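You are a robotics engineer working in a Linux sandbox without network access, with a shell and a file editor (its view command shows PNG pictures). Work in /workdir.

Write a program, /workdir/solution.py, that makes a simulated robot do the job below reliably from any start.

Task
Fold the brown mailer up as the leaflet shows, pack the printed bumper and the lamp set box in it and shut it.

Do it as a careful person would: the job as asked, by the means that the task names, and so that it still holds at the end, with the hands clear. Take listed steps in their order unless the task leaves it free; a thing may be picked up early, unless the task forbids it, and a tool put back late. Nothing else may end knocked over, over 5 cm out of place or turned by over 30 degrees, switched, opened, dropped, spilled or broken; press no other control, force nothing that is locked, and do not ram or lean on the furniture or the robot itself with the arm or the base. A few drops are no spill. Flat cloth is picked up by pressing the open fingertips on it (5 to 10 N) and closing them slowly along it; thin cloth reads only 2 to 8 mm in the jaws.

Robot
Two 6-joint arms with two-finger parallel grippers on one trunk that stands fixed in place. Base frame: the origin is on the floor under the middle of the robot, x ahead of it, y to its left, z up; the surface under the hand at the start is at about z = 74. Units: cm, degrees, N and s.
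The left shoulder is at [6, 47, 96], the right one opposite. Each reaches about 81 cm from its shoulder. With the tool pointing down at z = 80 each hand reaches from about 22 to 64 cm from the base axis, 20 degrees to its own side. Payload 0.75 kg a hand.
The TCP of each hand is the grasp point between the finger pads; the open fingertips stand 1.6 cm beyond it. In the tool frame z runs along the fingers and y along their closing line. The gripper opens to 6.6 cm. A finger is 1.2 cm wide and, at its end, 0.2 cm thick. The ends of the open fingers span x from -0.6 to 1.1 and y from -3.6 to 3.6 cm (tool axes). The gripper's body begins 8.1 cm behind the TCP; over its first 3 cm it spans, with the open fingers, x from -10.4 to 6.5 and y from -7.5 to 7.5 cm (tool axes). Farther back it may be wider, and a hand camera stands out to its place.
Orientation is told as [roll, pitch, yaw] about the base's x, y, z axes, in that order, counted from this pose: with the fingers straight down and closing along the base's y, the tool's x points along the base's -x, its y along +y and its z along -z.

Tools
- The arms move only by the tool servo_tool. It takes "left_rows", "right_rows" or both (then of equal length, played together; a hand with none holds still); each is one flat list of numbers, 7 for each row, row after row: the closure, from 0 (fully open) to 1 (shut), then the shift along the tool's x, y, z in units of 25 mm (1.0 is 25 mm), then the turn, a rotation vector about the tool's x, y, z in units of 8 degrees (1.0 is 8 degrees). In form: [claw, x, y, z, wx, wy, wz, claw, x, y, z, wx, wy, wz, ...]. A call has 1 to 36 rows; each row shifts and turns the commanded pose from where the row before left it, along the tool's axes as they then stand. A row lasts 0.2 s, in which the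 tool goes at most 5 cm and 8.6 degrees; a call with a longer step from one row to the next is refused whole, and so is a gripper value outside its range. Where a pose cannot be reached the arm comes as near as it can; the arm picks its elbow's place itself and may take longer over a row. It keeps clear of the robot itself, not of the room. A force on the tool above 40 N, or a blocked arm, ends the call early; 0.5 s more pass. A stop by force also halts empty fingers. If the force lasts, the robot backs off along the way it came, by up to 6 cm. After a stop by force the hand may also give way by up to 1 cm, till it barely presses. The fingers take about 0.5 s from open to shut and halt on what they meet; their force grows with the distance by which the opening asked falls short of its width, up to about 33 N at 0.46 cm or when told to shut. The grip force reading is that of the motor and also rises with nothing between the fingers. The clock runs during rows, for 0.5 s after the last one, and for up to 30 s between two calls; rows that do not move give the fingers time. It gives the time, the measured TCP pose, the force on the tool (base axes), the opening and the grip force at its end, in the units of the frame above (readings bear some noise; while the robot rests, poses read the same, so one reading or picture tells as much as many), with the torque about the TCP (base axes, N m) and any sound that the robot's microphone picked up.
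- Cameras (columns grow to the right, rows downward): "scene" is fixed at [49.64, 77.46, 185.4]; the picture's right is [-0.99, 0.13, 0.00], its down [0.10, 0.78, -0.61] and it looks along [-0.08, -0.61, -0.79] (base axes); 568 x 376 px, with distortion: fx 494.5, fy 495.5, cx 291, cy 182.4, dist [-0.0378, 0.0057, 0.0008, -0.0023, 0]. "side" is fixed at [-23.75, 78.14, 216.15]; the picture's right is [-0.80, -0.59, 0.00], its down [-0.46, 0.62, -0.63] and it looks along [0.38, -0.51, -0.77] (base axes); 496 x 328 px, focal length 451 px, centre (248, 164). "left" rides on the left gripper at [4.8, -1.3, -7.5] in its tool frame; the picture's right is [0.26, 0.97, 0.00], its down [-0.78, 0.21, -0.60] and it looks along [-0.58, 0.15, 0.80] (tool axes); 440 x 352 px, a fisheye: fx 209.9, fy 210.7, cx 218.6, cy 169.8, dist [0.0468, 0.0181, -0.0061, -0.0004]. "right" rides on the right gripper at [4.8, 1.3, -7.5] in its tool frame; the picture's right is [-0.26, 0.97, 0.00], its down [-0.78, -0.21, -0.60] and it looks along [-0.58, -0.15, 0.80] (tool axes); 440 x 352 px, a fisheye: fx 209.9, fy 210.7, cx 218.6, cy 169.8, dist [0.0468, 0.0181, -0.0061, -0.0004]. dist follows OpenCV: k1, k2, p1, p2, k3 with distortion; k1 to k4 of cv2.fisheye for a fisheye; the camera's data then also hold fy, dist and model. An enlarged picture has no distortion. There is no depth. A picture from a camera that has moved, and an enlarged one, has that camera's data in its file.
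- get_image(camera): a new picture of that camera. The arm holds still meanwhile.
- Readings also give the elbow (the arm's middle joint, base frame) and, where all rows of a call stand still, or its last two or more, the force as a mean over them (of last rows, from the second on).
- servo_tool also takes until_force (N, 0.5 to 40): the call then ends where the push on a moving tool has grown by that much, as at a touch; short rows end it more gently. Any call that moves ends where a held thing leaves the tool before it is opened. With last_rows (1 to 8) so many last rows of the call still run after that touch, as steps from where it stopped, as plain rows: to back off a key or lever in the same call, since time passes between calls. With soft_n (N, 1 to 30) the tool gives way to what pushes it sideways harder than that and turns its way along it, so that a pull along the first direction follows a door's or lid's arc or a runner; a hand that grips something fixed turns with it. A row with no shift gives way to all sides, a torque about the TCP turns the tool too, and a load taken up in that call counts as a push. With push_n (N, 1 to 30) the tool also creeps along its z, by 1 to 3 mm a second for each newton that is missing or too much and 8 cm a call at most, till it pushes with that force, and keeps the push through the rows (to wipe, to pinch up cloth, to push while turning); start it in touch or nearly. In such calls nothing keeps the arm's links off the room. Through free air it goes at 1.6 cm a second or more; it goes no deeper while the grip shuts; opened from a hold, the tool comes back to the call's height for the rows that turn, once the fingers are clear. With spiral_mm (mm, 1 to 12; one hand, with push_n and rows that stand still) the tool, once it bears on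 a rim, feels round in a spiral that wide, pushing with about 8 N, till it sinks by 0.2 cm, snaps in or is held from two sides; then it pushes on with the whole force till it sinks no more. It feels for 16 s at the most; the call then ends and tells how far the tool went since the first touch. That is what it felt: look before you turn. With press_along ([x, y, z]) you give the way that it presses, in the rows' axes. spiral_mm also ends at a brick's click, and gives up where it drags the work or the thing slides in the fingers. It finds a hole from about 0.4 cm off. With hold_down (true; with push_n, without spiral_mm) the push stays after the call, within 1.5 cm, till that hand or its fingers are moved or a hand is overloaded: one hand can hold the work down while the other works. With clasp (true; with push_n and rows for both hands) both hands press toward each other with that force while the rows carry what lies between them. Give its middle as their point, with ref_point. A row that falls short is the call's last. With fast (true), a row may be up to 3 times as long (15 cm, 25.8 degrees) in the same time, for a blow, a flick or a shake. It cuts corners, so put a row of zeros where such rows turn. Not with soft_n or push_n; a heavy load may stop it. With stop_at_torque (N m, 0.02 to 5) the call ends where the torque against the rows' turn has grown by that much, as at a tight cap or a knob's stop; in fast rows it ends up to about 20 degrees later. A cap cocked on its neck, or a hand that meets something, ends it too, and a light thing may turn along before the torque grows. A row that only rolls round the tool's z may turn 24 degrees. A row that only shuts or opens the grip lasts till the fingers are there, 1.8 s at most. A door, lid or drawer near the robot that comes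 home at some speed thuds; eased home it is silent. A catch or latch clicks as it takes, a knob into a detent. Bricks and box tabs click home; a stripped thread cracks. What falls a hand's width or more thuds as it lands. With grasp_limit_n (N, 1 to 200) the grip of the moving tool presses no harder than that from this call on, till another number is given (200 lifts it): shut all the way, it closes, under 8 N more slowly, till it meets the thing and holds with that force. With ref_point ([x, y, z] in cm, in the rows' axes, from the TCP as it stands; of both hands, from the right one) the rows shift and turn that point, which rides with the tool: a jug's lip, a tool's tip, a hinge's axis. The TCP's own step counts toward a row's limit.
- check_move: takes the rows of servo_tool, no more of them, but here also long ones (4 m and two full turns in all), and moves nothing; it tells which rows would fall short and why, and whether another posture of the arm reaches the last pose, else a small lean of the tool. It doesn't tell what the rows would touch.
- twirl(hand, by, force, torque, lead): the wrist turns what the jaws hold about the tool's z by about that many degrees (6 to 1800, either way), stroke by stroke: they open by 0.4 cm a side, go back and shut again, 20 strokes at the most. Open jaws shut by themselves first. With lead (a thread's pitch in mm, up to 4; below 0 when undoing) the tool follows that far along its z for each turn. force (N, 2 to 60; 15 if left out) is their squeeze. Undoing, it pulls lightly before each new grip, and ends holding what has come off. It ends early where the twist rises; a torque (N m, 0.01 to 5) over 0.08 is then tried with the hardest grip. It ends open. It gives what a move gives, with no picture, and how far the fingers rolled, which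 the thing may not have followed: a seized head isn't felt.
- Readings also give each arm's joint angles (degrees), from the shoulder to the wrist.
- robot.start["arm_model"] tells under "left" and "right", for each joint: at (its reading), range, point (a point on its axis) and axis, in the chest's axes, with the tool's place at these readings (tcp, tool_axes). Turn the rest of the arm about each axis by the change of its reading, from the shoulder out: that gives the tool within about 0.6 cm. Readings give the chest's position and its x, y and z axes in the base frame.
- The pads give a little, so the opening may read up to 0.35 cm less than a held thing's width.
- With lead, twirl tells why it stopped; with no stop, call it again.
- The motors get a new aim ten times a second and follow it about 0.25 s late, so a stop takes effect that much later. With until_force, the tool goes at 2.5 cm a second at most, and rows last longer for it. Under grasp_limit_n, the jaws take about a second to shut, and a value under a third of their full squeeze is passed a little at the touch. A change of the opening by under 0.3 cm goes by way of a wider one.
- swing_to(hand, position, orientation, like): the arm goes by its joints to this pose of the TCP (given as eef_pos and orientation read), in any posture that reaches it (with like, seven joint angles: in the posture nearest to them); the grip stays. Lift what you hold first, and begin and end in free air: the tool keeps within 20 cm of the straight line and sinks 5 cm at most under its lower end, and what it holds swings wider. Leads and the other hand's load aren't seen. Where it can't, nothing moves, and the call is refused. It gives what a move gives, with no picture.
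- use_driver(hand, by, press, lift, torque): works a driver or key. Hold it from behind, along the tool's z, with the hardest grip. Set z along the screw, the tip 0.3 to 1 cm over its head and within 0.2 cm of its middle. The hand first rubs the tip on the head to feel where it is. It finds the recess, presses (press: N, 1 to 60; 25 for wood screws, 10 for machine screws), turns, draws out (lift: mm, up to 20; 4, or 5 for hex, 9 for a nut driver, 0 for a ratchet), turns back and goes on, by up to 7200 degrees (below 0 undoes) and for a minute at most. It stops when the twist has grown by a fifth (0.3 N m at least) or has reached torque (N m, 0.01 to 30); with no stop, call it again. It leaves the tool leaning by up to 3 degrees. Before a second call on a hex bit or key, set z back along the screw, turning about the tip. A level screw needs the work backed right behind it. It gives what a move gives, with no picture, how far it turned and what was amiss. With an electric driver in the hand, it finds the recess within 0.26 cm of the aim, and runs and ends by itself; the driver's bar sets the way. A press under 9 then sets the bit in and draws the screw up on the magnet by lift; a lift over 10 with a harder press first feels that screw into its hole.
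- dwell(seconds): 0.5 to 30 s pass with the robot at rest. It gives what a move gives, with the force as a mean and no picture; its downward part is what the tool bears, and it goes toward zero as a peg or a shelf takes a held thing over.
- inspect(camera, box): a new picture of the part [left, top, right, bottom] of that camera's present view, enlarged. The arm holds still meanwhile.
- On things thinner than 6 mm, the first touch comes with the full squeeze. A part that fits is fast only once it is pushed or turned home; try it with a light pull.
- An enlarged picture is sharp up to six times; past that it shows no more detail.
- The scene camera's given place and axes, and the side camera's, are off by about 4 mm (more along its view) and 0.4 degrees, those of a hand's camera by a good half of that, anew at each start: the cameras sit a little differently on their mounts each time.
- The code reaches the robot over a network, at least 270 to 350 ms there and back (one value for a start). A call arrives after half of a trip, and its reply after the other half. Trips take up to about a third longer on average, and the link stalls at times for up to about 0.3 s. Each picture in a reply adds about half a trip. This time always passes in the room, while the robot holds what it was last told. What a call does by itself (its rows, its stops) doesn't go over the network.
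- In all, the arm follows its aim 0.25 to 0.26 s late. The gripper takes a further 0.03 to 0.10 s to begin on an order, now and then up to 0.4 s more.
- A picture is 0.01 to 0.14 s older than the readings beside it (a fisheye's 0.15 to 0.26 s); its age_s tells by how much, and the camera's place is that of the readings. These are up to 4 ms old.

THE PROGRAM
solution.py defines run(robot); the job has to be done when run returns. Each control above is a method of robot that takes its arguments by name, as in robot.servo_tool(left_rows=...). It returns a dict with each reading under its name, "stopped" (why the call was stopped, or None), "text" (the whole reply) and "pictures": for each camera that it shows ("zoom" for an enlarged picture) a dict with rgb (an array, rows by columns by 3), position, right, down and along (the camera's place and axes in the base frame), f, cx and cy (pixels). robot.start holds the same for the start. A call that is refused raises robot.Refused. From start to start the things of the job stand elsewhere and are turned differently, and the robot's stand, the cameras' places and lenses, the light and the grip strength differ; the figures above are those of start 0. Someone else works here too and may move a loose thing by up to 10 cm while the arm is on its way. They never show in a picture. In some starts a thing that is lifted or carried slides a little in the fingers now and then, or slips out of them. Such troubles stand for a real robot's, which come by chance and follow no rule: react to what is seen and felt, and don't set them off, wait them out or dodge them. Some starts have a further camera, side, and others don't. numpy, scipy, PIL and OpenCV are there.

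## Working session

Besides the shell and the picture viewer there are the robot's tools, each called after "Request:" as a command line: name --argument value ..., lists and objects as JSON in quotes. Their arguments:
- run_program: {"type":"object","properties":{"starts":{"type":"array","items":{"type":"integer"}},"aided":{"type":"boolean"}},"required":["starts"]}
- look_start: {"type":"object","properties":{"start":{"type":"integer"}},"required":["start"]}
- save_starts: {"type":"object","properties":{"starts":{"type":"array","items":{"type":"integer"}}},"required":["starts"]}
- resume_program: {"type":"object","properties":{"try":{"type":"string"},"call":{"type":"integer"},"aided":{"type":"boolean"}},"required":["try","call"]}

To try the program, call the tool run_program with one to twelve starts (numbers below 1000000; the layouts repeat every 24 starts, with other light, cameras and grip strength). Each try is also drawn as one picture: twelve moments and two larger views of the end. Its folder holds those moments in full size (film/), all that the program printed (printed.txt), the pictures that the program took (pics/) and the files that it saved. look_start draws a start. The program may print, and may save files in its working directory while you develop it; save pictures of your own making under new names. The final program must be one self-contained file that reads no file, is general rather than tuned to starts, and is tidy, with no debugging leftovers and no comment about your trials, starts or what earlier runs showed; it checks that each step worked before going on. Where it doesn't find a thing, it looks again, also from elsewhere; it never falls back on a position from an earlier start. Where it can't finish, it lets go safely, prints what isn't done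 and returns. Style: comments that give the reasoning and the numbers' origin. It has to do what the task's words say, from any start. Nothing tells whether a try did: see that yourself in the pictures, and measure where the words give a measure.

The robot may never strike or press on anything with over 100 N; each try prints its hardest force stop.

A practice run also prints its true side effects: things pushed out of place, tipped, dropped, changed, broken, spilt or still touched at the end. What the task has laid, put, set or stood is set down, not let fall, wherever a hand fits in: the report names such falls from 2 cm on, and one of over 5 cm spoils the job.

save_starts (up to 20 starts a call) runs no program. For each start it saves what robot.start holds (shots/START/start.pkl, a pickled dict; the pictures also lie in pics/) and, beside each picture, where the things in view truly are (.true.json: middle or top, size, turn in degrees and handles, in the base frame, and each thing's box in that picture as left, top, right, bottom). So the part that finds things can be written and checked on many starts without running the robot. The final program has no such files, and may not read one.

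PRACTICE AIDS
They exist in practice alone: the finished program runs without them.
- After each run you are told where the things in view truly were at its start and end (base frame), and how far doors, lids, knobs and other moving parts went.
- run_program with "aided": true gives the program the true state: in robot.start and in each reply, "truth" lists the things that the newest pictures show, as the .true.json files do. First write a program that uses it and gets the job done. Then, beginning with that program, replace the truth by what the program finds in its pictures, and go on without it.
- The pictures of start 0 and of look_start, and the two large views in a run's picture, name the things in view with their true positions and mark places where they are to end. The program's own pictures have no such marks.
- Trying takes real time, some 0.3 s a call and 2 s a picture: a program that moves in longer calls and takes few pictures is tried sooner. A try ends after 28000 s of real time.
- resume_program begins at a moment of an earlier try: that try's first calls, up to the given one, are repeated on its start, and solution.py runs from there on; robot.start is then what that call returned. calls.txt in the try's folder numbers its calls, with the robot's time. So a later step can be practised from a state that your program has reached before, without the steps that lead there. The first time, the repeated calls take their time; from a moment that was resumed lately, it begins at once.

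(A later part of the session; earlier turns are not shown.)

```bash
cd /workdir; cat src/c_fold.py
```

```text
class Unfinished(Exception):
    pass


def framed(tip, R, gap, jaw, near):
    back, out, roll = Rot.from_matrix(R @ DOWN).as_euler('YXZ', degrees=True)
    return P(*tip, back, -out, wrap(roll - near) + near, gap, jaw)


def on_ear(end, wall, ear, spin, gap=0., jaw=0, away=0., dy=0.):
    c, s = polar(1, wall)
    up, inward, Y = np.array([end * c, 0, s]), np.array([-end * s, 0, c]), np.array([0, 1., 0])
    c, s = polar(1, ear)
    along, normal = c * Y + s * inward, c * inward - s * Y
    c, s = polar(1, spin)
    z = -(c * along + s * up)
    tip = np.array([5.15 * end, 8.5 + dy, 0.15]) + 2.3 * up + 2.1 * along - away * z
    return framed(tip, np.c_[np.cross(-normal, z), -normal, z], gap, jaw, -60 * end)


FRONT, BACK = -1, 1
NAME = {FRONT: 'front', BACK: 'back'}
SWING = {FRONT: (48, [0, 50, 90, 110, 140], [85, 85, 0, -25, -40]),
         BACK: (35, [0, 30, 60, 90, 110, 140, 162], [80, 72, 38, -5, -45, -58, -72])}
SURVEY = [P(0, 14, 12, 0, 10, 0), P(0, 11, 10, -20, 0, 0), P(0, 11, 10, 20, 0, 0), P(-5, 8, 5, 0, 25, 90), P(0, 14, 8, 0, 20, -90),
          P(3, 9, 5, -5, 65, -90), P(5, 11, 4, 7, 55, -99), P(-1, 11, 7, 0, 8, -180)]


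class Folder(Eyes):
    def hover(self, x=0., y=0.):
        """Both hands over the middle of the mailer, as far as both reach."""
        middle = np.clip(self.world([4, 0, 0]) + [x, y, 0], [32, -8, TABLE], [43, 8, TABLE])
        self.both([P(0, 14, 14, 0, 10, 0)], 20, 80, frame=(middle, 0.))

    def find_blank(self):
        lines, headings = pieces(), np.arange(-180, 180, 3.)
        for x, y in ((0, 0), (-5, 5), (5, -5)):
            views = self.fixed_views() + [self.view(hand) for hand in SIDE]
            _, self.origin, self.heading = max((view.search(lines, [40, 0], 24, headings) for view in views), key=lambda guess: guess[0])
            self.hover(x, y)
            # From close by, the lid tells the mailer's two ends apart.
            guesses = [self.view(hand).search(lines, self.world([4, 0, 0]), 12, headings) for hand in SIDE]
            _, self.origin, self.heading = max(guesses, key=lambda guess: guess[0])
            if self.refresh(*SIDE, cm=2, deg=4):
                return
        raise Unfinished('the mailer was not found')

    def on_card(self, point):
        x, y = self.local(point)[:2]
        if self.standing and x < 0:
            return False
        return -9.5 < x < 19.5 and abs(y) < 6.8 or abs(x) < 3.8 and abs(y) < 19.5 or abs(x) < 9.3 and abs(y) < 11.3

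    def drag(self, x, y):
        F = lambda z: P(0, 10, z, 0, 8, 0, 0)
        for attempt in range(10):
            self.heading = wrap(self.heading)
            pivot = self.world([4, 0, 0])
            shift, turn = [x + 4, y, TABLE] - pivot, float(np.clip(-self.heading, -50, 50))
            if np.linalg.norm(shift) < 1.2 + 0.1 * attempt and abs(turn) < 3 + 0.3 * attempt:
                return
            if np.linalg.norm(shift) > 4 and abs(turn) > 40:
                turn = 0.
            carried = lambda p: pivot + shift + rot('Z', turn) @ (p - pivot)
            span = rot('Z', -turn / 2) @ [0, 10, 0]
            spots = [pivot + [i, j, 0] for i in range(-10, 11) for j in range(-10, 11)]
            spot = min((p for p in spots if self.on_card(p + span) and self.on_card(p - span)),
                       key=lambda p: sum(((q - [38, 0, TABLE])**2).sum() for q in (p, carried(p))))
            lead, depth = [F(9), F(1.5), F(1), F(0.4)], {hand: 0. for hand in SIDE}
            for _ in range(6):
                self.move({hand: lead + [F(depth[hand])] for hand in SIDE}, 20, frame=(spot, -turn / 2), tag='dpress')
                lead, lack = [], {hand: max(0, 0.5 - self.lag(hand)[2]) for hand in SIDE}
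                if max(lack.values()) < 0.12:
                    break
                depth = {hand: depth[hand] - lack[hand] for hand in SIDE}
            grip = lambda: ((self.read('left')[0] + self.read('right')[0]) / 2 * [1, 1, 0],
                            np.degrees(np.arctan2(*((self.read('left')[0] - self.read('right')[0])[:2] * [-1, 1]))))
            (start, start_angle), aim, aim_angle = grip(), carried(spot), turn / 2
            for _ in range(2):
                moved = self.move({hand: [F(depth[hand])] for hand in SIDE}, 6, 18, frame=(aim, aim_angle), tag='dragged')
                at, angle = grip()
                if not moved:
                    break
                short, short_angle = carried(start + [0, 0, TABLE]) - at - [0, 0, TABLE], start_angle + turn - angle
                aim, aim_angle = aim + np.clip(short, -1.5, 1.5), aim_angle + np.clip(short_angle, -8, 8)
            self.origin, self.heading = at + rot('Z', angle - start_angle) @ (self.origin - start), self.heading + angle - start_angle
            self.both([F(0.6), F(10)], 10, frame=(at + [0, 0, TABLE], angle))
            if not self.refresh(*SIDE, cm=1, deg=2):
                self.hover()
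                if not self.refresh(*SIDE, cm=1, deg=2):
                    raise Unfinished('the mailer was lost from sight')
        raise Unfinished('the mailer could not be slid into place')

    def survey(self):
        for pose in SURVEY:
            self.both([pose], 20, 80)
            self.refresh(*SIDE, cm=0, deg=0)
        self.both([P(0, 16, 12, 0, 10, 0)], 20, 80)

    def hold(self, hand, x, y, out):
        F = lambda z: P(x, y, z, 0, out, 0, 0)
        self.go(hand, [F(7), F(1.5), F(1), F(0.6), F(0.3)], 20)
        self.press(hand, 17)
        self.held = F, (self.origin, self.heading)

    def unhold(self, hand, z):
        self.go(hand, [self.held[0](z)], frame=self.held[1])
        self.settle(hand)

    def lift_edge(self, hand, x, edge, length, roll, push):
        floor = 0.
        F = lambda y, z, dx=0: P(x + dx, y, floor + z, 0, 8, roll, OPEN, 1 if roll == 0 else -1)
        lead = [F(edge + 1, 5), F(edge + 1.1, 1.2), F(edge + 1.15, 0.6), F(edge + 1.2, 0.2)]
        for aim in np.arange(-0.3, -1.6, -0.35):
            self.go(hand, lead + [F(edge + 1.25, aim)], 20, tag='touch')
            lead = []
            if self.lag(hand)[2] > 0.25:
                break
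        floor = aim + self.lag(hand)[2]
        lead, last, behind = [F(edge + 1.2, 0)], np.inf, 0.
        for aim in np.arange(edge - 0.7, edge - 2.8, -0.4):
            if not self.go(hand, lead + [F(aim, 0.3 * max(0, behind - 0.2), -0.35)], 3, tag='seek'):
                return None
            lead, behind = [], self.lag(hand)[1]
            felt = aim + behind
            if last - felt < 0.17 and behind > 0.6 or behind > 1.4:
                break
            last = felt
        else:
            return None
        A = lambda f, r=length, d=push, dx=-0.35: F(felt - length + polar(r, f)[0] - d, 0.3 + polar(r, f)[1], dx)
        self.go(hand, [A(f) for f in np.linspace(0, 48, 7)], 5, tag='lift')
        self.go(hand, [A(48, length, 0, 0), A(40, length + 1, 0, 0), A(20, length + 1.2, 0, 0), F(felt + 1, 0.4), F(felt + 0.3, 0.3)], 10, tag='off')
        self.go(hand, [F(felt - 0.7, 0.35), A(15, length - 0.3, 0.7, 0), A(30, length - 1, 0.7, 0), A(42, length - 1.5, 0.5, 0)], 5, tag='under')
        return felt + 0.1 - edge

    def wall(self, end):
        hand, holder, x = 'left', 'right', 7.5 * end
        spin, walls, ears = SWING[end]
        F = lambda y, z, gap: P(x, y, z, 0, 8, 0, gap, 1)
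        self.move({hand: [P(x, 14, 10, 0, 8, 0)], holder: [P(4 * end, 8, 10, 0, 18, 0, 0)]}, 20)
        for attempt in range(3):
            self.hold(holder, 4 * end, 5, 18)
            self.refresh(hand)
            dy = self.lift_edge(hand, x, 13.15, 4.65, 0, 1.2 + 0.15 * attempt) or 0.
            shut, ajar = on_ear(end, 0, 82, 15, dy=dy), on_ear(end, 0, 82, 15, 3, 1, dy=dy + 0.4)
            self.go(hand, [F(9.7 + dy, 2.2, 4.5), ajar, shut, shut], 6, tag='pinch')
            if self.width(hand) > 0.08:
                break
            self.go(hand, [ajar, ajar, F(11, 7, 4)], 10)
            self.unhold(holder, 7)
        else:
            raise Unfinished(f'the {NAME[end]} wall is not up')
        self.lying -= {(NAME[end] + ' ear', 1)}
        self.unhold(holder, 7)
        self.hold(holder, 0, 17.5, 20)
        self.refresh(hand)
        A = lambda f, *grip: on_ear(end, f, np.interp(f, [0, 30], [82, np.interp(30, walls, ears)]), *grip, dy=dy)
        self.go(hand, [A(f, 15) for f in (10, 20, 30, 40, 50, 62, 62, 62)], 6, tag='first')
        self.go(hand, [A(f, 15) for f in (50, 40, 30)] + [A(30, 15, 1.2, 1)] * 2, 6, tag='loose')
        self.go(hand, [A(30, (15 + spin) / 2, 1.2, 1), A(30, spin, 1.2, 1), A(30, spin), A(30, spin)], 6, tag='again')
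        G = lambda f, **grip: on_ear(end, f, np.interp(f, walls, ears), spin, dy=dy, **grip) - P(0, 0, np.interp(f, [135, 162], [0, 1.5]), gap=0)
        self.go(hand, [G(f) for f in np.linspace(35, 90, 12)], 6, tag='over')
        self.go(hand, [G(f) for f in np.linspace(95, 140, 10)], 6, tag='over')
        for f in np.linspace(140, walls[-1], 4)[1:]: self.go(hand, [G(f)], 6, tag='over')
        self.wait(6)
        if self.width(hand) < 0.08:
            raise Unfinished(f'the {NAME[end]} wall slipped from the fingers')
        self.go(hand, [G(f) for f in np.linspace(walls[-1], 88, 14)[1:]], 6, tag='back')
        self.go(hand, [G(88, gap=2.5), G(88, gap=2.5), G(88, gap=2.5, away=7)], 10, tag='free')
        self.settle(hand)
        self.unhold(holder, 9)
        self.lying -= {(part, s) for part in (NAME[end] + ' ear', 'front' if end == FRONT else 'lid') for s in (1, -1)}
        self.standing.append(([4.6 * end, -13.5, -1], [6.8 * end, 13.5, 6.2]))
        if end == BACK:
            self.standing.append(([5, -13, 5], [10, 13, 21]))
        self.go(hand, [P(0, 18, 12, 0, 10, 0, 0)], 20)
        self.refresh(*SIDE, cm=1, deg=3)

    def over(self, hand, roll, gap=0.):
        """Goes to the hand's own side of the tray and rolls there."""
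        self.go(hand, [P(-4, 20, 14, 0, 10, self.goal[hand][6], gap), P(-4, 20, 14, 0, 10, roll, gap)], 20, 80)

    def grab(self, hand, y=4.5, out=25, to=40.5, tilt=0):
        F = lambda z, gap, x=-5.2, back=0: P(x, y, z, back, out, 90, gap)
        self.over(hand, 90, 4)
        self.go(hand, [F(9, 4.5, -5.5)], 20, 80)
        self.go(hand, [F(3.2, 4.5, -5.5), *[F(3.2, gap) for gap in np.linspace(4, 0, 11)], F(3.2, 0)], 10, tag='grab')
        self.origin, self.heading = np.array([to, 0, TABLE]), 0.
        self.go(hand, [F(3.3, 0, -5.2, tilt)], 6, 15, tag='carry')
        self.press(hand, 15)
        self.origin = self.origin + (self.read(hand)[0] - self.goal[hand][:3]) * [1, 1, 0]
        self.status('pressed', [hand])
        self.unsure(0.4, 1)

    def relax(self, hand):
        """A stop on force sets the command to the measured pose, which takes the press off without any sideways jerk."""
        self.restart(hand)
        self.step(hand, [(0, -1.2, self.goal[hand][7])], 2, until_force=1, tag='relax')

    def ungrab(self, hand):
        self.relax(hand)
        self.step(hand, [(0, 0, 1), (0, 0, 2), (-0.3, 0, 4), (-0.3, 7, 4)], 15, tag='ungrab')
        self.over(hand, 90, 4)
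        self.settle(hand)

    def inspect_side(self, hand):
        self.go(hand, [P(0, 20, 13, 0, 20, -90, OPEN)], 20, 80)
        self.settle(hand)
        self.refresh(hand, cm=0.4, deg=1.5)

    def sweep(self, hand, end, plane, hinge, z, back, radius, give):
        def B(f, rho=None):
            y, n = polar(rho or np.interp(f, [90, 180], [radius, 2.3]), f)
            n += np.interp(f, [0, 30, 70, 110], [0, give, give, 0])
            return P(end * (plane - n), hinge + y, z, back, 65, -90, np.clip(n + np.interp(f, [60, 90, 110], [2.8, 1.5, 0.15]), 0, OPEN), -end)
        near = B(-50, 4.5)
        self.go(hand, [np.r_[near[0], 17, z + 2.4, near[3:]]], 20, 80)
        self.settle(hand)
        self.go(hand, [near], 10)
        self.go(hand, [B(f) for f in range(-30, 31, 20)], 5, tag='sweep')
        self.go(hand, [B(f) for f in range(50, 91, 20)], 5, tag='sweep')
        self.go(hand, [B(f) for f in range(110, 151, 20)], 5, tag='sweep')
        self.go(hand, [P(end * (plane - 0.3), hinge - 2.3, z, back, 65, -90, 0)] * 3, 4, tag='clamp')
        if not 0.3 < self.width(hand) < 1:
            self.go(hand, [P(end * (plane + 0.5), y, z, back, 65, -90, 2.5) for y in (hinge - 2.3, hinge + 7)], 6, tag='missed')
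            return False
        self.wait(3)
        self.go(hand, [B(150), B(130), B(110), B(95), P(end * (plane - 3.1), hinge + 2.5, z + 1, back, 65, -90, 5, -end),
                       P(end * (plane - 3.1), 16, z + 3.4, back, 65, -90, 3, -end)], 8, tag='free')
        return True

    def ear(self, hand, end):
        if abs(self.goal[hand][6] + 90) > 20:
            self.over(hand, -90)
        for attempt in range(3):
            self.inspect_side(hand)
            if self.sweep(hand, end, 5.28, 8.5, 3.6, -5 * end, 3.2, 0.4 * attempt):
                break
        else:
            raise Unfinished(f'the {hand} {NAME[end]} ear is not folded in')
        self.standing.append(([0.4 * end, 7.2 * SIDE[hand], -1], [5 * end, 9 * SIDE[hand], 5.8]))

    def nudge(self, hand):
        """Jolts let the back wall sag outward. Pushed past upright by the wing and let go slowly, it stands at about 87 degrees."""
        F = lambda x, y=10.3: P(x, y, 12, 0, 65, -90, OPEN, 1)
        self.go(hand, [F(8.5, 17), F(8.5)], 15, 80)
        self.go(hand, [F(4.4), F(4.4)], 3, tag='nudge')
        self.go(hand, [F(6.8)], 1.2, tag='nudged')
        self.go(hand, [F(8), F(8, 17)], 12)

    def flap(self, hand):
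        F = lambda y, z, gap=OPEN, jaw=-1, out=8: P(-2.8, y, z, 0, out, -180, gap, jaw)
        self.over(hand, -90, OPEN)
        self.inspect_side(hand)
        self.go(hand, [P(-2.8, 20, 14, 0, 8, -180)], 20, 80)
        for attempt in range(2):
            dy = self.lift_edge(hand, -2.8, 20.85, 5.85, -180, 1.2 + 0.15 * attempt) or 0.
            self.go(hand, [F(dy + 16.6, 3.2, 4.5), F(dy + 16.1, 3.3, 3), F(dy + 15.6, 3.4, 0, 0), F(dy + 15.6, 3.4, 0, 0)], 5, tag='pinch')
            if self.width(hand) > 0.08:
                break
            self.go(hand, [F(dy + 16.3, 3.4, 3), F(dy + 16.3, 3.4, 3), F(dy + 18, 9, 4)], 10)
        else:
            raise Unfinished(f'the {hand} side wall is not up')

        def A(outer, lean, up, gap=0., dy=0.):
            y, z = np.add(polar(5.81, outer), polar(up, lean))
            return F(dy + 8.82 + y, z + 0.15, gap, 0, 90 - lean)
        self.go(hand, [A(f, 82 + f / 8, np.interp(f, [40, 90], [3.4, 3.05]), dy=dy + 0.45 - f / 200) for f in range(10, 91, 10)], 6, tag='raise')
        self.lying -= {('flap', SIDE[hand])}
        O = lambda y, z, gap, out=12: P(-0.9, y, z, -9, out, -180, gap, -1)
        self.go(hand, [F(8.8, 9.7, 3.4, -1, -3), O(12, 8.5, 3.4, 5), O(12.8, 5.6, 3.4), O(12, 5.4, 3.4)], 8, tag='slide')
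        self.go(hand, [O(10.1, 5.8, 3.0), O(10.1, 5.8, 3.0)], 6, tag='in')
        self.go(hand, [O(10.1, 5.8, 1.5), O(10.1, 5.8, 0), O(10.1, 5.8, 0)], tag='deep')
        if self.width(hand) < 0.08:
            raise Unfinished(f'the {hand} side wall is not rolled down')
        for outer, lean in ((68, 88), (56, 98), (45, 108)):
            y, z = polar(5.55, outer)
            self.go(hand, [O(9 + y, z + 0.15, 0, 90 - lean)] * 2, 5, tag='crease')
        self.wait(2)
        self.go(hand, [O(13.8, 4.2, 3, -10)] * 2, tag='let go')
        self.go(hand, [O(14.8, 6, 4, 0), O(14.8, 12.5, 4, 0), F(19, 12.5, 3.4, 1, 10)], 12, tag='open')
        self.settle(hand)
        self.roll(hand)

    def roll(self, hand):
        I = lambda y, z, gap, out=14: P(-1.4, y, z, -7, out, -180, gap, 1)
        O = lambda z, gap, out, y=8.9: P(-1.4, y, z, -7, out, -180, gap, -1)
        C = lambda z, gap, y=8.5, out=0: P(-1.4, y, z, -7, out, -180, gap)
        T = lambda z: P(0, 8.5, z, -15, 0, -180, 0)
        self.clicks = 0
        self.go(hand, [I(19, 6, 3.4), I(14, 6.2, 3.4), I(10.5, 6.8, 3.4), I(8.6, 7.0, 3.2)], 10, tag='upright')
        for attempt in range(3):
            wipe = [I(*p) for p in ((7.6, 6.8, 2.8), (7.2, 6.0, 2.4), (7.15, 5.2, 2.2), (7.1, 4.4, 2.0, 10))]
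            wipe += [O(*p) for p in ((3.2, 2.3, 5), (2.4, 2.7, 2), (1.8, 2.9, 0))]
            if all(self.go(hand, [p, p], 4, tag='wipe') and self.lag(hand)[2] < 1.2 for p in wipe):
                for gap in (2.5, 2.0, 1.6, 1.2, 0.8):
                    self.go(hand, [O(1.8, gap, 2)] * 3, 4, tag='foot')
                self.go(hand, [O(1.3, 0.75, -2), O(0.7, 0.75, -6), O(0.7, 0.75, -6)], 3, tag='drag')
                self.go(hand, [C(1.2, 3, out=-4)] * 2, tag='loose')
            self.go(hand, [C(7.5, 3), C(7.5, 0)], 10, tag='free')
            self.settle(hand)
            self.go(hand, [T(7.3)])
            self.go(hand, [T(5.6)] * 2, 3, tag='seat')
            self.go(hand, [T(8), C(9, 3, 16, 12)], 10, tag='free')
            if self.clicks:
                return
            self.go(hand, [O(7, 6, 18, 15.5), O(3.8, 6, 18, 14.5), O(4.4, 5, 18, 11), O(5.2, 3.4, 18, 9.3)], 6, tag='again')
        raise Unfinished(f'the {hand} side wall has not clicked home')
```

```bash
cd /workdir; cat src/d_shut.py src/e_job.py; cat dev/bot.py dev/r1.py; cat mk.sh show.sh res.sh
```

```text
HINGE, LID = np.array([5.4, 5.93]), 9.97
HAND_FOR = {BUMPER: 'left', LAMP: 'right'}
OFFSET = {BUMPER: 2.8, LAMP: 0.}
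BODY = np.array([[6.6, 2.5, -8.7], [2.2, 7.5, -9], [-2.2, 7.5, -9], [-11, 2.5, -10.5]])


def on_lid(lid, tuck, along_lid, along_tuck):
    """(x, z) of a point on the lid or tuck flap; the angles count forward from upright."""
    return HINGE + np.add(polar(along_lid, 90 + lid), polar(along_tuck, 90 + lid + tuck))


class Packer(Folder):
    def inspect_tray(self, *hands, cm=0.5, deg=1.):
        for pose in (P(0, 20, 13, 0, 20, -90), P(-1, 15, 10, 0, 10, -90), P(-2, 24, 16, 0, 20, -90)):
            self.move({hand: [pose] for hand in hands}, 20, 80)
            for hand in hands:
                self.settle(hand)
            if self.refresh(*hands, cm=cm, deg=deg):
                return
        raise Unfinished('the folded tray is not to be seen as it should stand')

    def wing(self, hand):
        self.over(hand, -90, OPEN)
        for attempt in range(3):
            self.inspect_tray(hand)
            if self.sweep(hand, BACK, 5.6, 7.7, 10.4, 2, 3.8, 0.6 + 0.5 * attempt):
                return
        raise Unfinished(f'the {hand} wing is not folded in')

    def tuck(self, hand):
        def T(lid, tuck, gap=0., s=1.7):
            x, z = on_lid(lid, tuck, LID - 0.1, s)
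            return P(x, 4.5, z, -lid - tuck, 12, 90, gap)
        self.over(hand, 90, OPEN)
        self.go(hand, [P(0, 17, 22, 0, 15, 90), T(-2, 0, OPEN, 7)], 20, 80)
        self.settle(hand)
        self.go(hand, [T(-2, 0, OPEN), T(-2, 0, 2), T(-2, 0), T(-2, 0)], 10, tag='tuck')
        for lid, tuck in ((-5, 20), (-15, 40), (-32, 60), (-50, 80), (-65, 96), (-76, 108)):
            self.go(hand, [T(lid + 6, tuck - 8), T(lid, tuck)], 6, tag='bend')
        self.wait(4)
        self.go(hand, [T(-64, 94), T(-52, 78), T(-40, 62), T(-40, 62, 3), T(-40, 62, 3)], 6, tag='let go')
        self.go(hand, [T(-40, 62, 3, 7.5), P(0, 15, 22, 0, 10, 90, 3)], 15, tag='free')

    def find_item(self, item):
        """(centre, direction) of a thing on the table, seen from above its own side of the table or by a fixed camera."""
        hand = HAND_FOR[item]
        for place in (None, (42, 40), (32, 34), (50, 30), (36, 20)):
            if place:
                self.go(hand, [P(*place, 22, 0, 0, -90)], 20, 80, frame=(np.array([0, 0, TABLE]), 0.))
            for views in (lambda: [self.view(hand)], self.fixed_views):
                score, centre, axis = max((view.spot(item, [42, 0], 55) for view in views()), key=lambda match: match[0])
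                if score > 0.62:
                    return centre, axis
        raise Unfinished(f'the {item} was not found')

    def grip_for(self, item, centre, axis):
        """The frame and lean of the most comfortable grip across the thing."""
        hand = HAND_FOR[item]

        def cost(option):
            frame, lean = option
            tip, R = self.pose(hand, self.resolve(hand, P(0, OFFSET[item], 0.5, *lean, -90), frame))
            wrist_roll = ik(hand, tip, attitude(hand, 0, 0, 0, -90))[0][5] + SIDE[hand] * frame[1]
            body = tip + np.r_[BODY, BODY * [1, -1, 1]] @ R.T
            amiss = max(0, ik(hand, tip, R)[1] - 59, abs(wrist_roll) - 165, np.minimum(18.5 - body[:, 0], 85.2 - body[:, 2]).max())
            return abs(wrist_roll) + 200 * any(lean) + 1000 * amiss
        frames = [(np.r_[centre[:2], TABLE], wrap(axis - 90) + turn) for turn in (-180, 0, 180)]
        return min(((frame, lean) for frame in frames for lean in ((0, 0), (20, 0), (-20, 0), (0, 20), (0, -20))), key=cost)

    def lift_item(self, item, centre, axis):
        """Takes the thing up; gives the grip's lean and the height at which the fingers met the table, or None."""
        hand, width = HAND_FOR[item], SIZE[item][1]
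        for _ in range(5):
            frame, lean = self.grip_for(item, centre, axis)
            F = lambda z, gap=OPEN: P(0, OFFSET[item], z, *lean, -90, gap)
            self.go(hand, [F(11)], 20, 80, frame=frame)
            self.settle(hand)
            before = centre, axis
            score, centre, axis = self.view(hand).spot(item, centre, 14)
            if score < 0.5:
                return None
            if np.linalg.norm(centre - before[0]) < 0.6 and abs(wrap(2 * (axis - before[1]))) < 12:
                break
        frame, gap = (np.r_[centre[:2], TABLE], frame[1] + wrap(2 * (axis - before[1])) / 2), min(OPEN, width + 3)
        lead = [F(3, gap), F(1, gap)]
        for aim in np.arange(0.1, -1.6, -0.4):
            if not self.go(hand, lead + [F(aim, gap)], 10, frame=frame, tag='touch') or self.lag(hand)[2] > 0.3:
                break
            lead = []
        floor = self.read(hand)[0][2] - TABLE
        if floor < 1.2:
            self.go(hand, [F(floor + 0.45, gap), F(floor + 0.45, width + 0.5), *[F(floor + 0.45, 0)] * 2], 10, frame=frame, tag='grip')
            self.carrying = abs(self.width(hand) - width + 0.15) < 0.4
        if self.carrying and self.go(hand, [F(4.5, 0)], 10, frame=frame, tag='up'):
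            return lean, floor
        self.carrying = False
        self.go(hand, [F(max(floor, 0) + 0.5, gap)] * 2 + [F(11, gap)], 10, frame=frame)
        return None

    def carry(self, hand, path, *pace, **options):
        """Whether the thing is still in the fingers at the end of the path."""
        self.carrying = self.go(hand, path, *pace, **options) and self.width(hand) > 1.2
        return self.carrying

    def lay_lamp(self, hand, floor):
        F = lambda x, z, back, gap, jaw=0: P(x, 2.5, floor + z, back, 0, -90, gap, jaw)
        if not self.carry(hand, [P(-2, 20, 4.5, 0, 0, -90, 0), P(-2, 16, 8, 0, 0, -90, 0), F(-0.5, 8, -5, 0)], 15, 60):
            return
        self.settle(hand)
        if not self.carry(hand, [F(0.2, 3, -2, 0), F(0.2, 0.9, 0, 0), F(0.2, 0.9, 0, 0)], 6, tag='lower'):
            return
        self.carrying = False
        self.go(hand, [F(0.2, 0.9, 0, 4.8)] * 2, tag='open')
        self.go(hand, [F(-1.2, 1.1, -9, 4.7, -1), F(-0.1, 1.1, -18, 4.6, -1), F(-0.1, 1.1, -18, 4.6, -1)], 3, tag='push')
        self.go(hand, [F(-0.8, 2.6, -14, 4.6, -1), F(-3, 9, -10, 4.6, -1)], 12, tag='out')

    def lay_bumper(self, hand, floor):
        F = lambda x, z, back, gap: P(x, 3, floor + z, back, 0, -90, gap)
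        if not self.carry(hand, [P(-2, 25, 4.5, 0, 0, -90, 0), P(-2, 21, 8, 0, 0, -90, 0), F(-1.5, 8, 0, 0)], 15, 60):
            return
        self.settle(hand)
        if not self.carry(hand, [F(-1.5, 4, 2, 0), F(-1.95, 2.4, 6, 0), F(-1.95, 1, 7, 0), F(-1.95, 1, 7, 0)], 6, tag='lower'):
            return
        self.carrying = False
        self.go(hand, [F(-1.9, 1, 7, 3.0)] * 2, tag='open')
        self.go(hand, [F(-1.6, 3.5, 5, 3.0), F(-1.5, 9, 0, 3.0)], 12, tag='out')

    def park(self, item, lean, floor):
        hand = HAND_FOR[item]
        F = lambda z, gap: P(0, OFFSET[item], floor + z, *lean, -90, gap)
        frame = np.array([52, 23 * SIDE[hand], TABLE]), 0.
        if self.carry(hand, [F(4.5, 0)], 15, 60, frame=frame) and self.carry(hand, [F(0.5, 0)] * 2, 6, frame=frame, tag='park'):
            self.carrying = False
            self.go(hand, [F(0.5, SIZE[item][1] + 1.5)] * 2, frame=frame)

    def empty_hand(self, hand):
        """Lifts the fingers straight up, clear of the tray."""
        self.carrying = False
        self.step(hand, [(0, max(0, TABLE + 11 - self.goal[hand][2]), self.goal[hand][7])], 12)

    def in_the_way(self, item, centre, axis):
        outline = [centre + rot('Z', axis) @ [i * SIZE[item][0], j * SIZE[item][1], 0] for i in (-0.5, 0, 0.5) for j in (-0.5, 0.5)]
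        return any(abs(y - 0.5) < (24 if x < 48 else 15) for x, y, _ in outline)

    def clear_away(self, item):
        for _ in range(4):
            pose = self.find_item(item)
            if not self.in_the_way(item, *pose):
                return
            grip = self.lift_item(item, *pose)
            if grip:
                self.park(item, *grip)
            self.empty_hand(HAND_FOR[item])
        raise Unfinished(f'the {item} lies in the way')

    def packed(self, item):
        hand = HAND_FOR[item]
        for pose in (P(-3, 11, 14, 0, 5, -90), P(-3, 16, 14, 0, 15, -90), P(-2, 6, 14, -5, 0, -90)):
            self.go(hand, [pose], 20, 80)
            score, centre, axis = self.view(hand).spot(item, self.origin, 9)
            x, y, _ = self.local(centre)
            if score > 0.45 and abs(x) < 4.5 and abs(y) < 7:
                return True
        return False

    def pack(self, item):
        hand = HAND_FOR[item]
        for _ in range(5):
            self.inspect_tray(*SIDE)
            grip = self.lift_item(item, *self.find_item(item))
            if grip and any(grip[0]):
                self.park(item, *grip)
            elif grip:
                (self.lay_lamp if item == LAMP else self.lay_bumper)(hand, grip[1])
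            self.empty_hand(hand)
            if grip and self.packed(item):
                return
        raise Unfinished(f'the {item} is not packed')

    def hold_rim(self, hand):
        F = lambda z: P(0, 8.45, z, 0, 45, 90, OPEN)
        self.over(hand, 90, OPEN)
        self.go(hand, [F(9)], 20, 80)
        self.settle(hand)
        self.go(hand, [F(6.9), F(6.4)], 5)
        self.press(hand, 15)
        self.status('rim', [hand])

    def shut(self, hand):
        def C(lid, tuck, a=3.4, y=2., gap=5.8):
            x, z = on_lid(lid, tuck, LID, a) + polar(0.15, lid + tuck)
            return P(x, y, z, min(45, 90 - lid - np.degrees(np.arcsin((a * np.sin(np.radians(tuck)) + 0.3) / gap))), np.interp(lid, [-45, 20], [68, 55]), -90, gap, -1)
        self.go(hand, [P(2, 20, 19, 10, 50, -90), C(-45, 45, y=15)], 20, 60)
        self.settle(hand)
        self.go(hand, [C(-45, 45)], 15, tag='behind')
        for lid, tuck in ((-30, 58), (-15, 62), (0, 68), (15, 78), (28, 90), (40, 102), (50, 110), (58, 113), (64, 113)):
            self.go(hand, [C(lid, tuck)], 6, 30, tag='cap')
        self.go(hand, [C(68, 110, 2.9), C(72, 106, 2.2)], 4, 30, tag='enter')
        def R(lid, z=0.):
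            x, z0 = on_lid(lid, 0, 4.5, 0) + polar(0.15, lid)
            return P(x, 2, z0 + z, np.interp(lid, [72, 90], [-5, 10]), 55, -90, OPEN, 1)
        for lid in (74, 80, 85, 89):
            self.go(hand, [R(lid)], 4, 30, tag='push')
        self.go(hand, [R(91, 4)], 8, tag='off')
        F = lambda z: P(-3.3, 0, z, 0, 15, -90, 0)
        self.go(hand, [F(11), F(7.5)], 10, 60)
        for z in (6.6, 6.1, 5.7, 5.3):
            self.go(hand, [F(z)] * 2, 4, tag='home')
        self.go(hand, [F(12)], 8, tag='off')


class Job(Packer):
    def prepare(self):
        self.find_blank()
        x = float(np.clip(self.world([4, 0, 0])[0] - 5.5, 36, 40))
        for item in (BUMPER, LAMP):
            self.clear_away(item)
        self.hover()
        if not self.refresh(*SIDE):
            self.find_blank()
        self.drag(x, 1)
        self.survey()

    def raise_walls(self):
        self.wall(FRONT)
        self.drag(36, 1)
        self.wall(BACK)

    def fold_ears(self):
        self.grab('right')
        self.ear('left', FRONT)
        self.ear('left', BACK)
        self.ungrab('right')
        self.inspect_side('left')
        self.grab('left')
        self.ear('right', FRONT)
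        self.ear('right', BACK)

    def roll_sides(self):
        self.nudge('right')
        self.flap('right')
        self.ungrab('left')
        self.inspect_side('left')
        self.grab('right', 1, 42)
        self.flap('left')
        self.tray = True

    def fold_lid(self):
        self.wing('left')
        self.over('left', -90, OPEN)
        self.ungrab('right')
        self.inspect_tray(*SIDE)
        self.grab('left', 2, 8, 37, 3)
        self.wing('right')
        self.inspect_tray('right')
        self.tuck('right')
        self.over('right', -90, OPEN)
        self.ungrab('left')

    def pack_both(self):
        self.pack(LAMP)
        self.pack(BUMPER)

    def close(self):
        self.inspect_tray(*SIDE)
        self.hold_rim('right')
        self.shut('left')
        self.over('left', -90, OPEN)
        self.relax('right')
        self.step('right', [(0, 5, OPEN)])
        self.over('right', -90, OPEN)
class Bot(Dev,Job):
    def lag(s,h):
        return np.array([0,1.5,.45]) if s.mock else super().lag(h)
    def width(s,h): return s.mw if s.mock else super().width(h)
    mw=.5; mi={BUMPER:([23,23,75],26),LAMP:([36.4,-25.1,75],-59)}
    def park(s,it,*a): super().park(it,*a); s.mi[it]=([52,23*SIDE[HAND_FOR[it]],75],90)
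    def lift_edge(s,*a):
        r=super().lift_edge(*a); s.L('   edge dy',r and round(r,2)); return 0 if s.mock else r
    def look(s,h,picture=None):
        if s.mock:
            s.robot.r['truth'][0].update(centre=[*s.origin[:2],74.1],yaw=s.heading-90); s.take(s.robot.r); return True
        picture=picture or s.call('get_image',camera=h)['pictures'][h]
        import pickle; pickle.dump((h,picture,{k:v for k,v in s.reply.items() if k not in('pictures','truth')},s.dump(),s.true),open(f'look{s.n:03d}{h[0]}.pkl','wb'))
        ok=super().look(h,picture); m,q,n,v=s.seen; f=lambda v,n=1:','.join(f'{x:.{n}f}' for x in v)
        s.L(f"{s.n} look {h[0]} {'ok' if ok else 'BAD'} q{q:.2f} n{n} m{f(m[:3])} r{f(np.degrees(m[3:]))}"+(f" |box {f(s.local(s.true[0])[:2])} {wrap(s.true[1]-s.heading):.1f}" if s.true else ''))
        im=v.cam['rgb'][:,:,::-1].copy(); Ln=s.lines
        for p,c in zip(v.project(Ln[:,:3]),Ln[:,9]): cv2.circle(im,(int(p[0]*4+.5),int(p[1]*4+.5)),5,(255,0,0) if c else (0,0,255),-1,cv2.LINE_AA,2)
        cv2.imwrite(f'l{s.n:03d}{h[0]}.jpg',im)
        return ok
    gauge=None
    def dump(s): return {k:getattr(s,k) for k in('origin','heading','error','doubt','lying','standing','tray','goal','sent','slack','ang','gauge','held_') if hasattr(s,k)}
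    def load(s,blob):
        import pickle,base64
        for k,v in pickle.loads(base64.b64decode(blob)).items(): setattr(s,k,v)
        if s.mock:
            for h in SIDE: p,R=s.sent[h]; s.robot.r[h+'_eef_pos']=p-R@TIP; s.robot.r[h+'_orientation']=Rot.from_matrix(R@DOWN).as_euler('xyz',degrees=True)
        s.shown=dict(s.ang)
    def in_sight(s,v): r=super().in_sight(v); s.lines=placed(r,s.origin,s.heading); return r
    def save(s,name):
        import pickle; s.L('MARK',name,s.n); pickle.dump(s.dump(),open(name+'.pkl','wb'))
    def fake(s,**k):
        if s.mock: s.ang.update(k)
    def find_item(s,it):
        r=super().find_item(it); t=s.items.get(it)
        s.L(s.n,'found',it,np.round(r[0][:2],1),round(r[1]),t and (t['centre'],t['yaw'])); return r
    def lift_item(s,it,*a):
        s.mw=SIZE[it][1]-.15; r=super().lift_item(it,*a); s.L(s.n,'lifted',it,r,s.width(HAND_FOR[it])); return r
    def empty_hand(s,h): s.mw=.5; super().empty_hand(h)
    def packed(s,it):
        r=super().packed(it); s.L(s.n,'packed',it,r); s.where(); return r
    def refresh(s,*h,**k):
        r=super().refresh(*h,**k)
        if not r: s.L(s.n,'REFRESH FAILED')
        return r
    def wall(s,e): super().wall(e); s.state()
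    def ear(s,h,e): super().ear(h,e); s.fake(**{h[0].upper()+NAME[e][0]+'e':100})
    def flap(s,h): s.state(); super().flap(h); s.state(); s.fake(**{h[0].upper()+k:90 for k in'oti'})
    def wing(s,h): super().wing(h); s.fake(**{h[0].upper()+'w':100})
    def tuck(s,h): super().tuck(h); s.fake(lid=-35,tuck=58); s.state()
    def close(s): s.fake(lid=0,tuck=0,Lw=0,Rw=0,B=0); super().close()
    def where(s):
        for n,t in s.items.items():
            if n in('printed bumper','lamp set box'): s.L('   ITEM',n,s.local(t['centre']).round(1),round(wrap(t['yaw']-s.heading)),t['tilt'])
    def shot(s,h,pose=None):
        import pickle
        if pose is not None: s.go(h,[pose],20,80)
        if s.mock: return
        picture=s.call('get_image',camera=h)['pictures'][h]
        pickle.dump((h,picture,{k:v for k,v in s.reply.items() if k not in('pictures','truth')},s.dump(),s.true),open(f'look{s.n:03d}.pkl','wb'))
        cv2.imwrite(f's{s.n:03d}.jpg',picture['rgb'][:,:,::-1])
_spot=View.spot
def spot_(v,it,c,reach):
    if type(BOT.robot).__name__=='M':
        if reach<10: return .9,BOT.origin,90.
        if reach<20: return .9,np.array(c),BOT.la
        c,a=BOT.mi[it]; BOT.la=a; return .9,np.array(c,float),a
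    r=_spot(v,it,c,reach); t=BOT.items.get(it)
    BOT.L(BOT.n,'spot',it[:7],f'r{reach} {r[0]:.2f}',t and ((r[1]-t['centre'])[:2].round(1),round(wrap(2*(r[2]-t['yaw']))/2)))
    if reach<20: cv2.imwrite(f's{BOT.n:03d}.jpg',v.cam['rgb'][:,:,::-1])
    return r
View.spot=spot_
STAGES=['prepare','raise_walls','fold_ears','roll_sides','fold_lid','pack_both','close']
def stages(b,names):
    global BOT; BOT=b
    try:
        for n in names:
            if n=='raise_walls': b.fake(F=85,B=85) if 0 else 0
            getattr(b,n)(); b.state(); b.save(n); b.L('   clock',b.reply['clock'])
        b.wait(10); b.shot('left',P(0,20,13,0,20,-90)); b.shot('right',P(0,20,13,0,20,-90)); b.shot('left',P(-10,6,8,-30,10,0)); b.go('left',[P(-6,26,14,0,10,-90)],20); b.zoom('scene',(0,0,5),14); b.state(); b.where(); b.L('DONE')
    except Unfinished as e: b.L('UNFINISHED',e); b.state()
def run(robot):
    stages(Bot(robot),STAGES)
cat src/a_core.py src/b_see.py src/c_fold.py src/d_shut.py src/e_job.py dev/devlib.py dev/bot.py "$@" > solution.py
# show.sh run from to
sed -n "/$2/,/$3/p" runs/$1/log.txt | grep -vE "seek|touch|TEXT|STOP" | sed -E 's/ F-?[0-9]+,-?[0-9]+,-?[0-9]+//; s/!!.*//' | cut -c1-120
# res.sh run mark script
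python3 -c "
import base64;print('BLOB=%r'%base64.b64encode(open('runs/$1/$2.pkl','rb').read()).decode())" > /tmp/blob.py
sh mk.sh /tmp/blob.py dev/rest.py $3; python3 dev/mock.py
```

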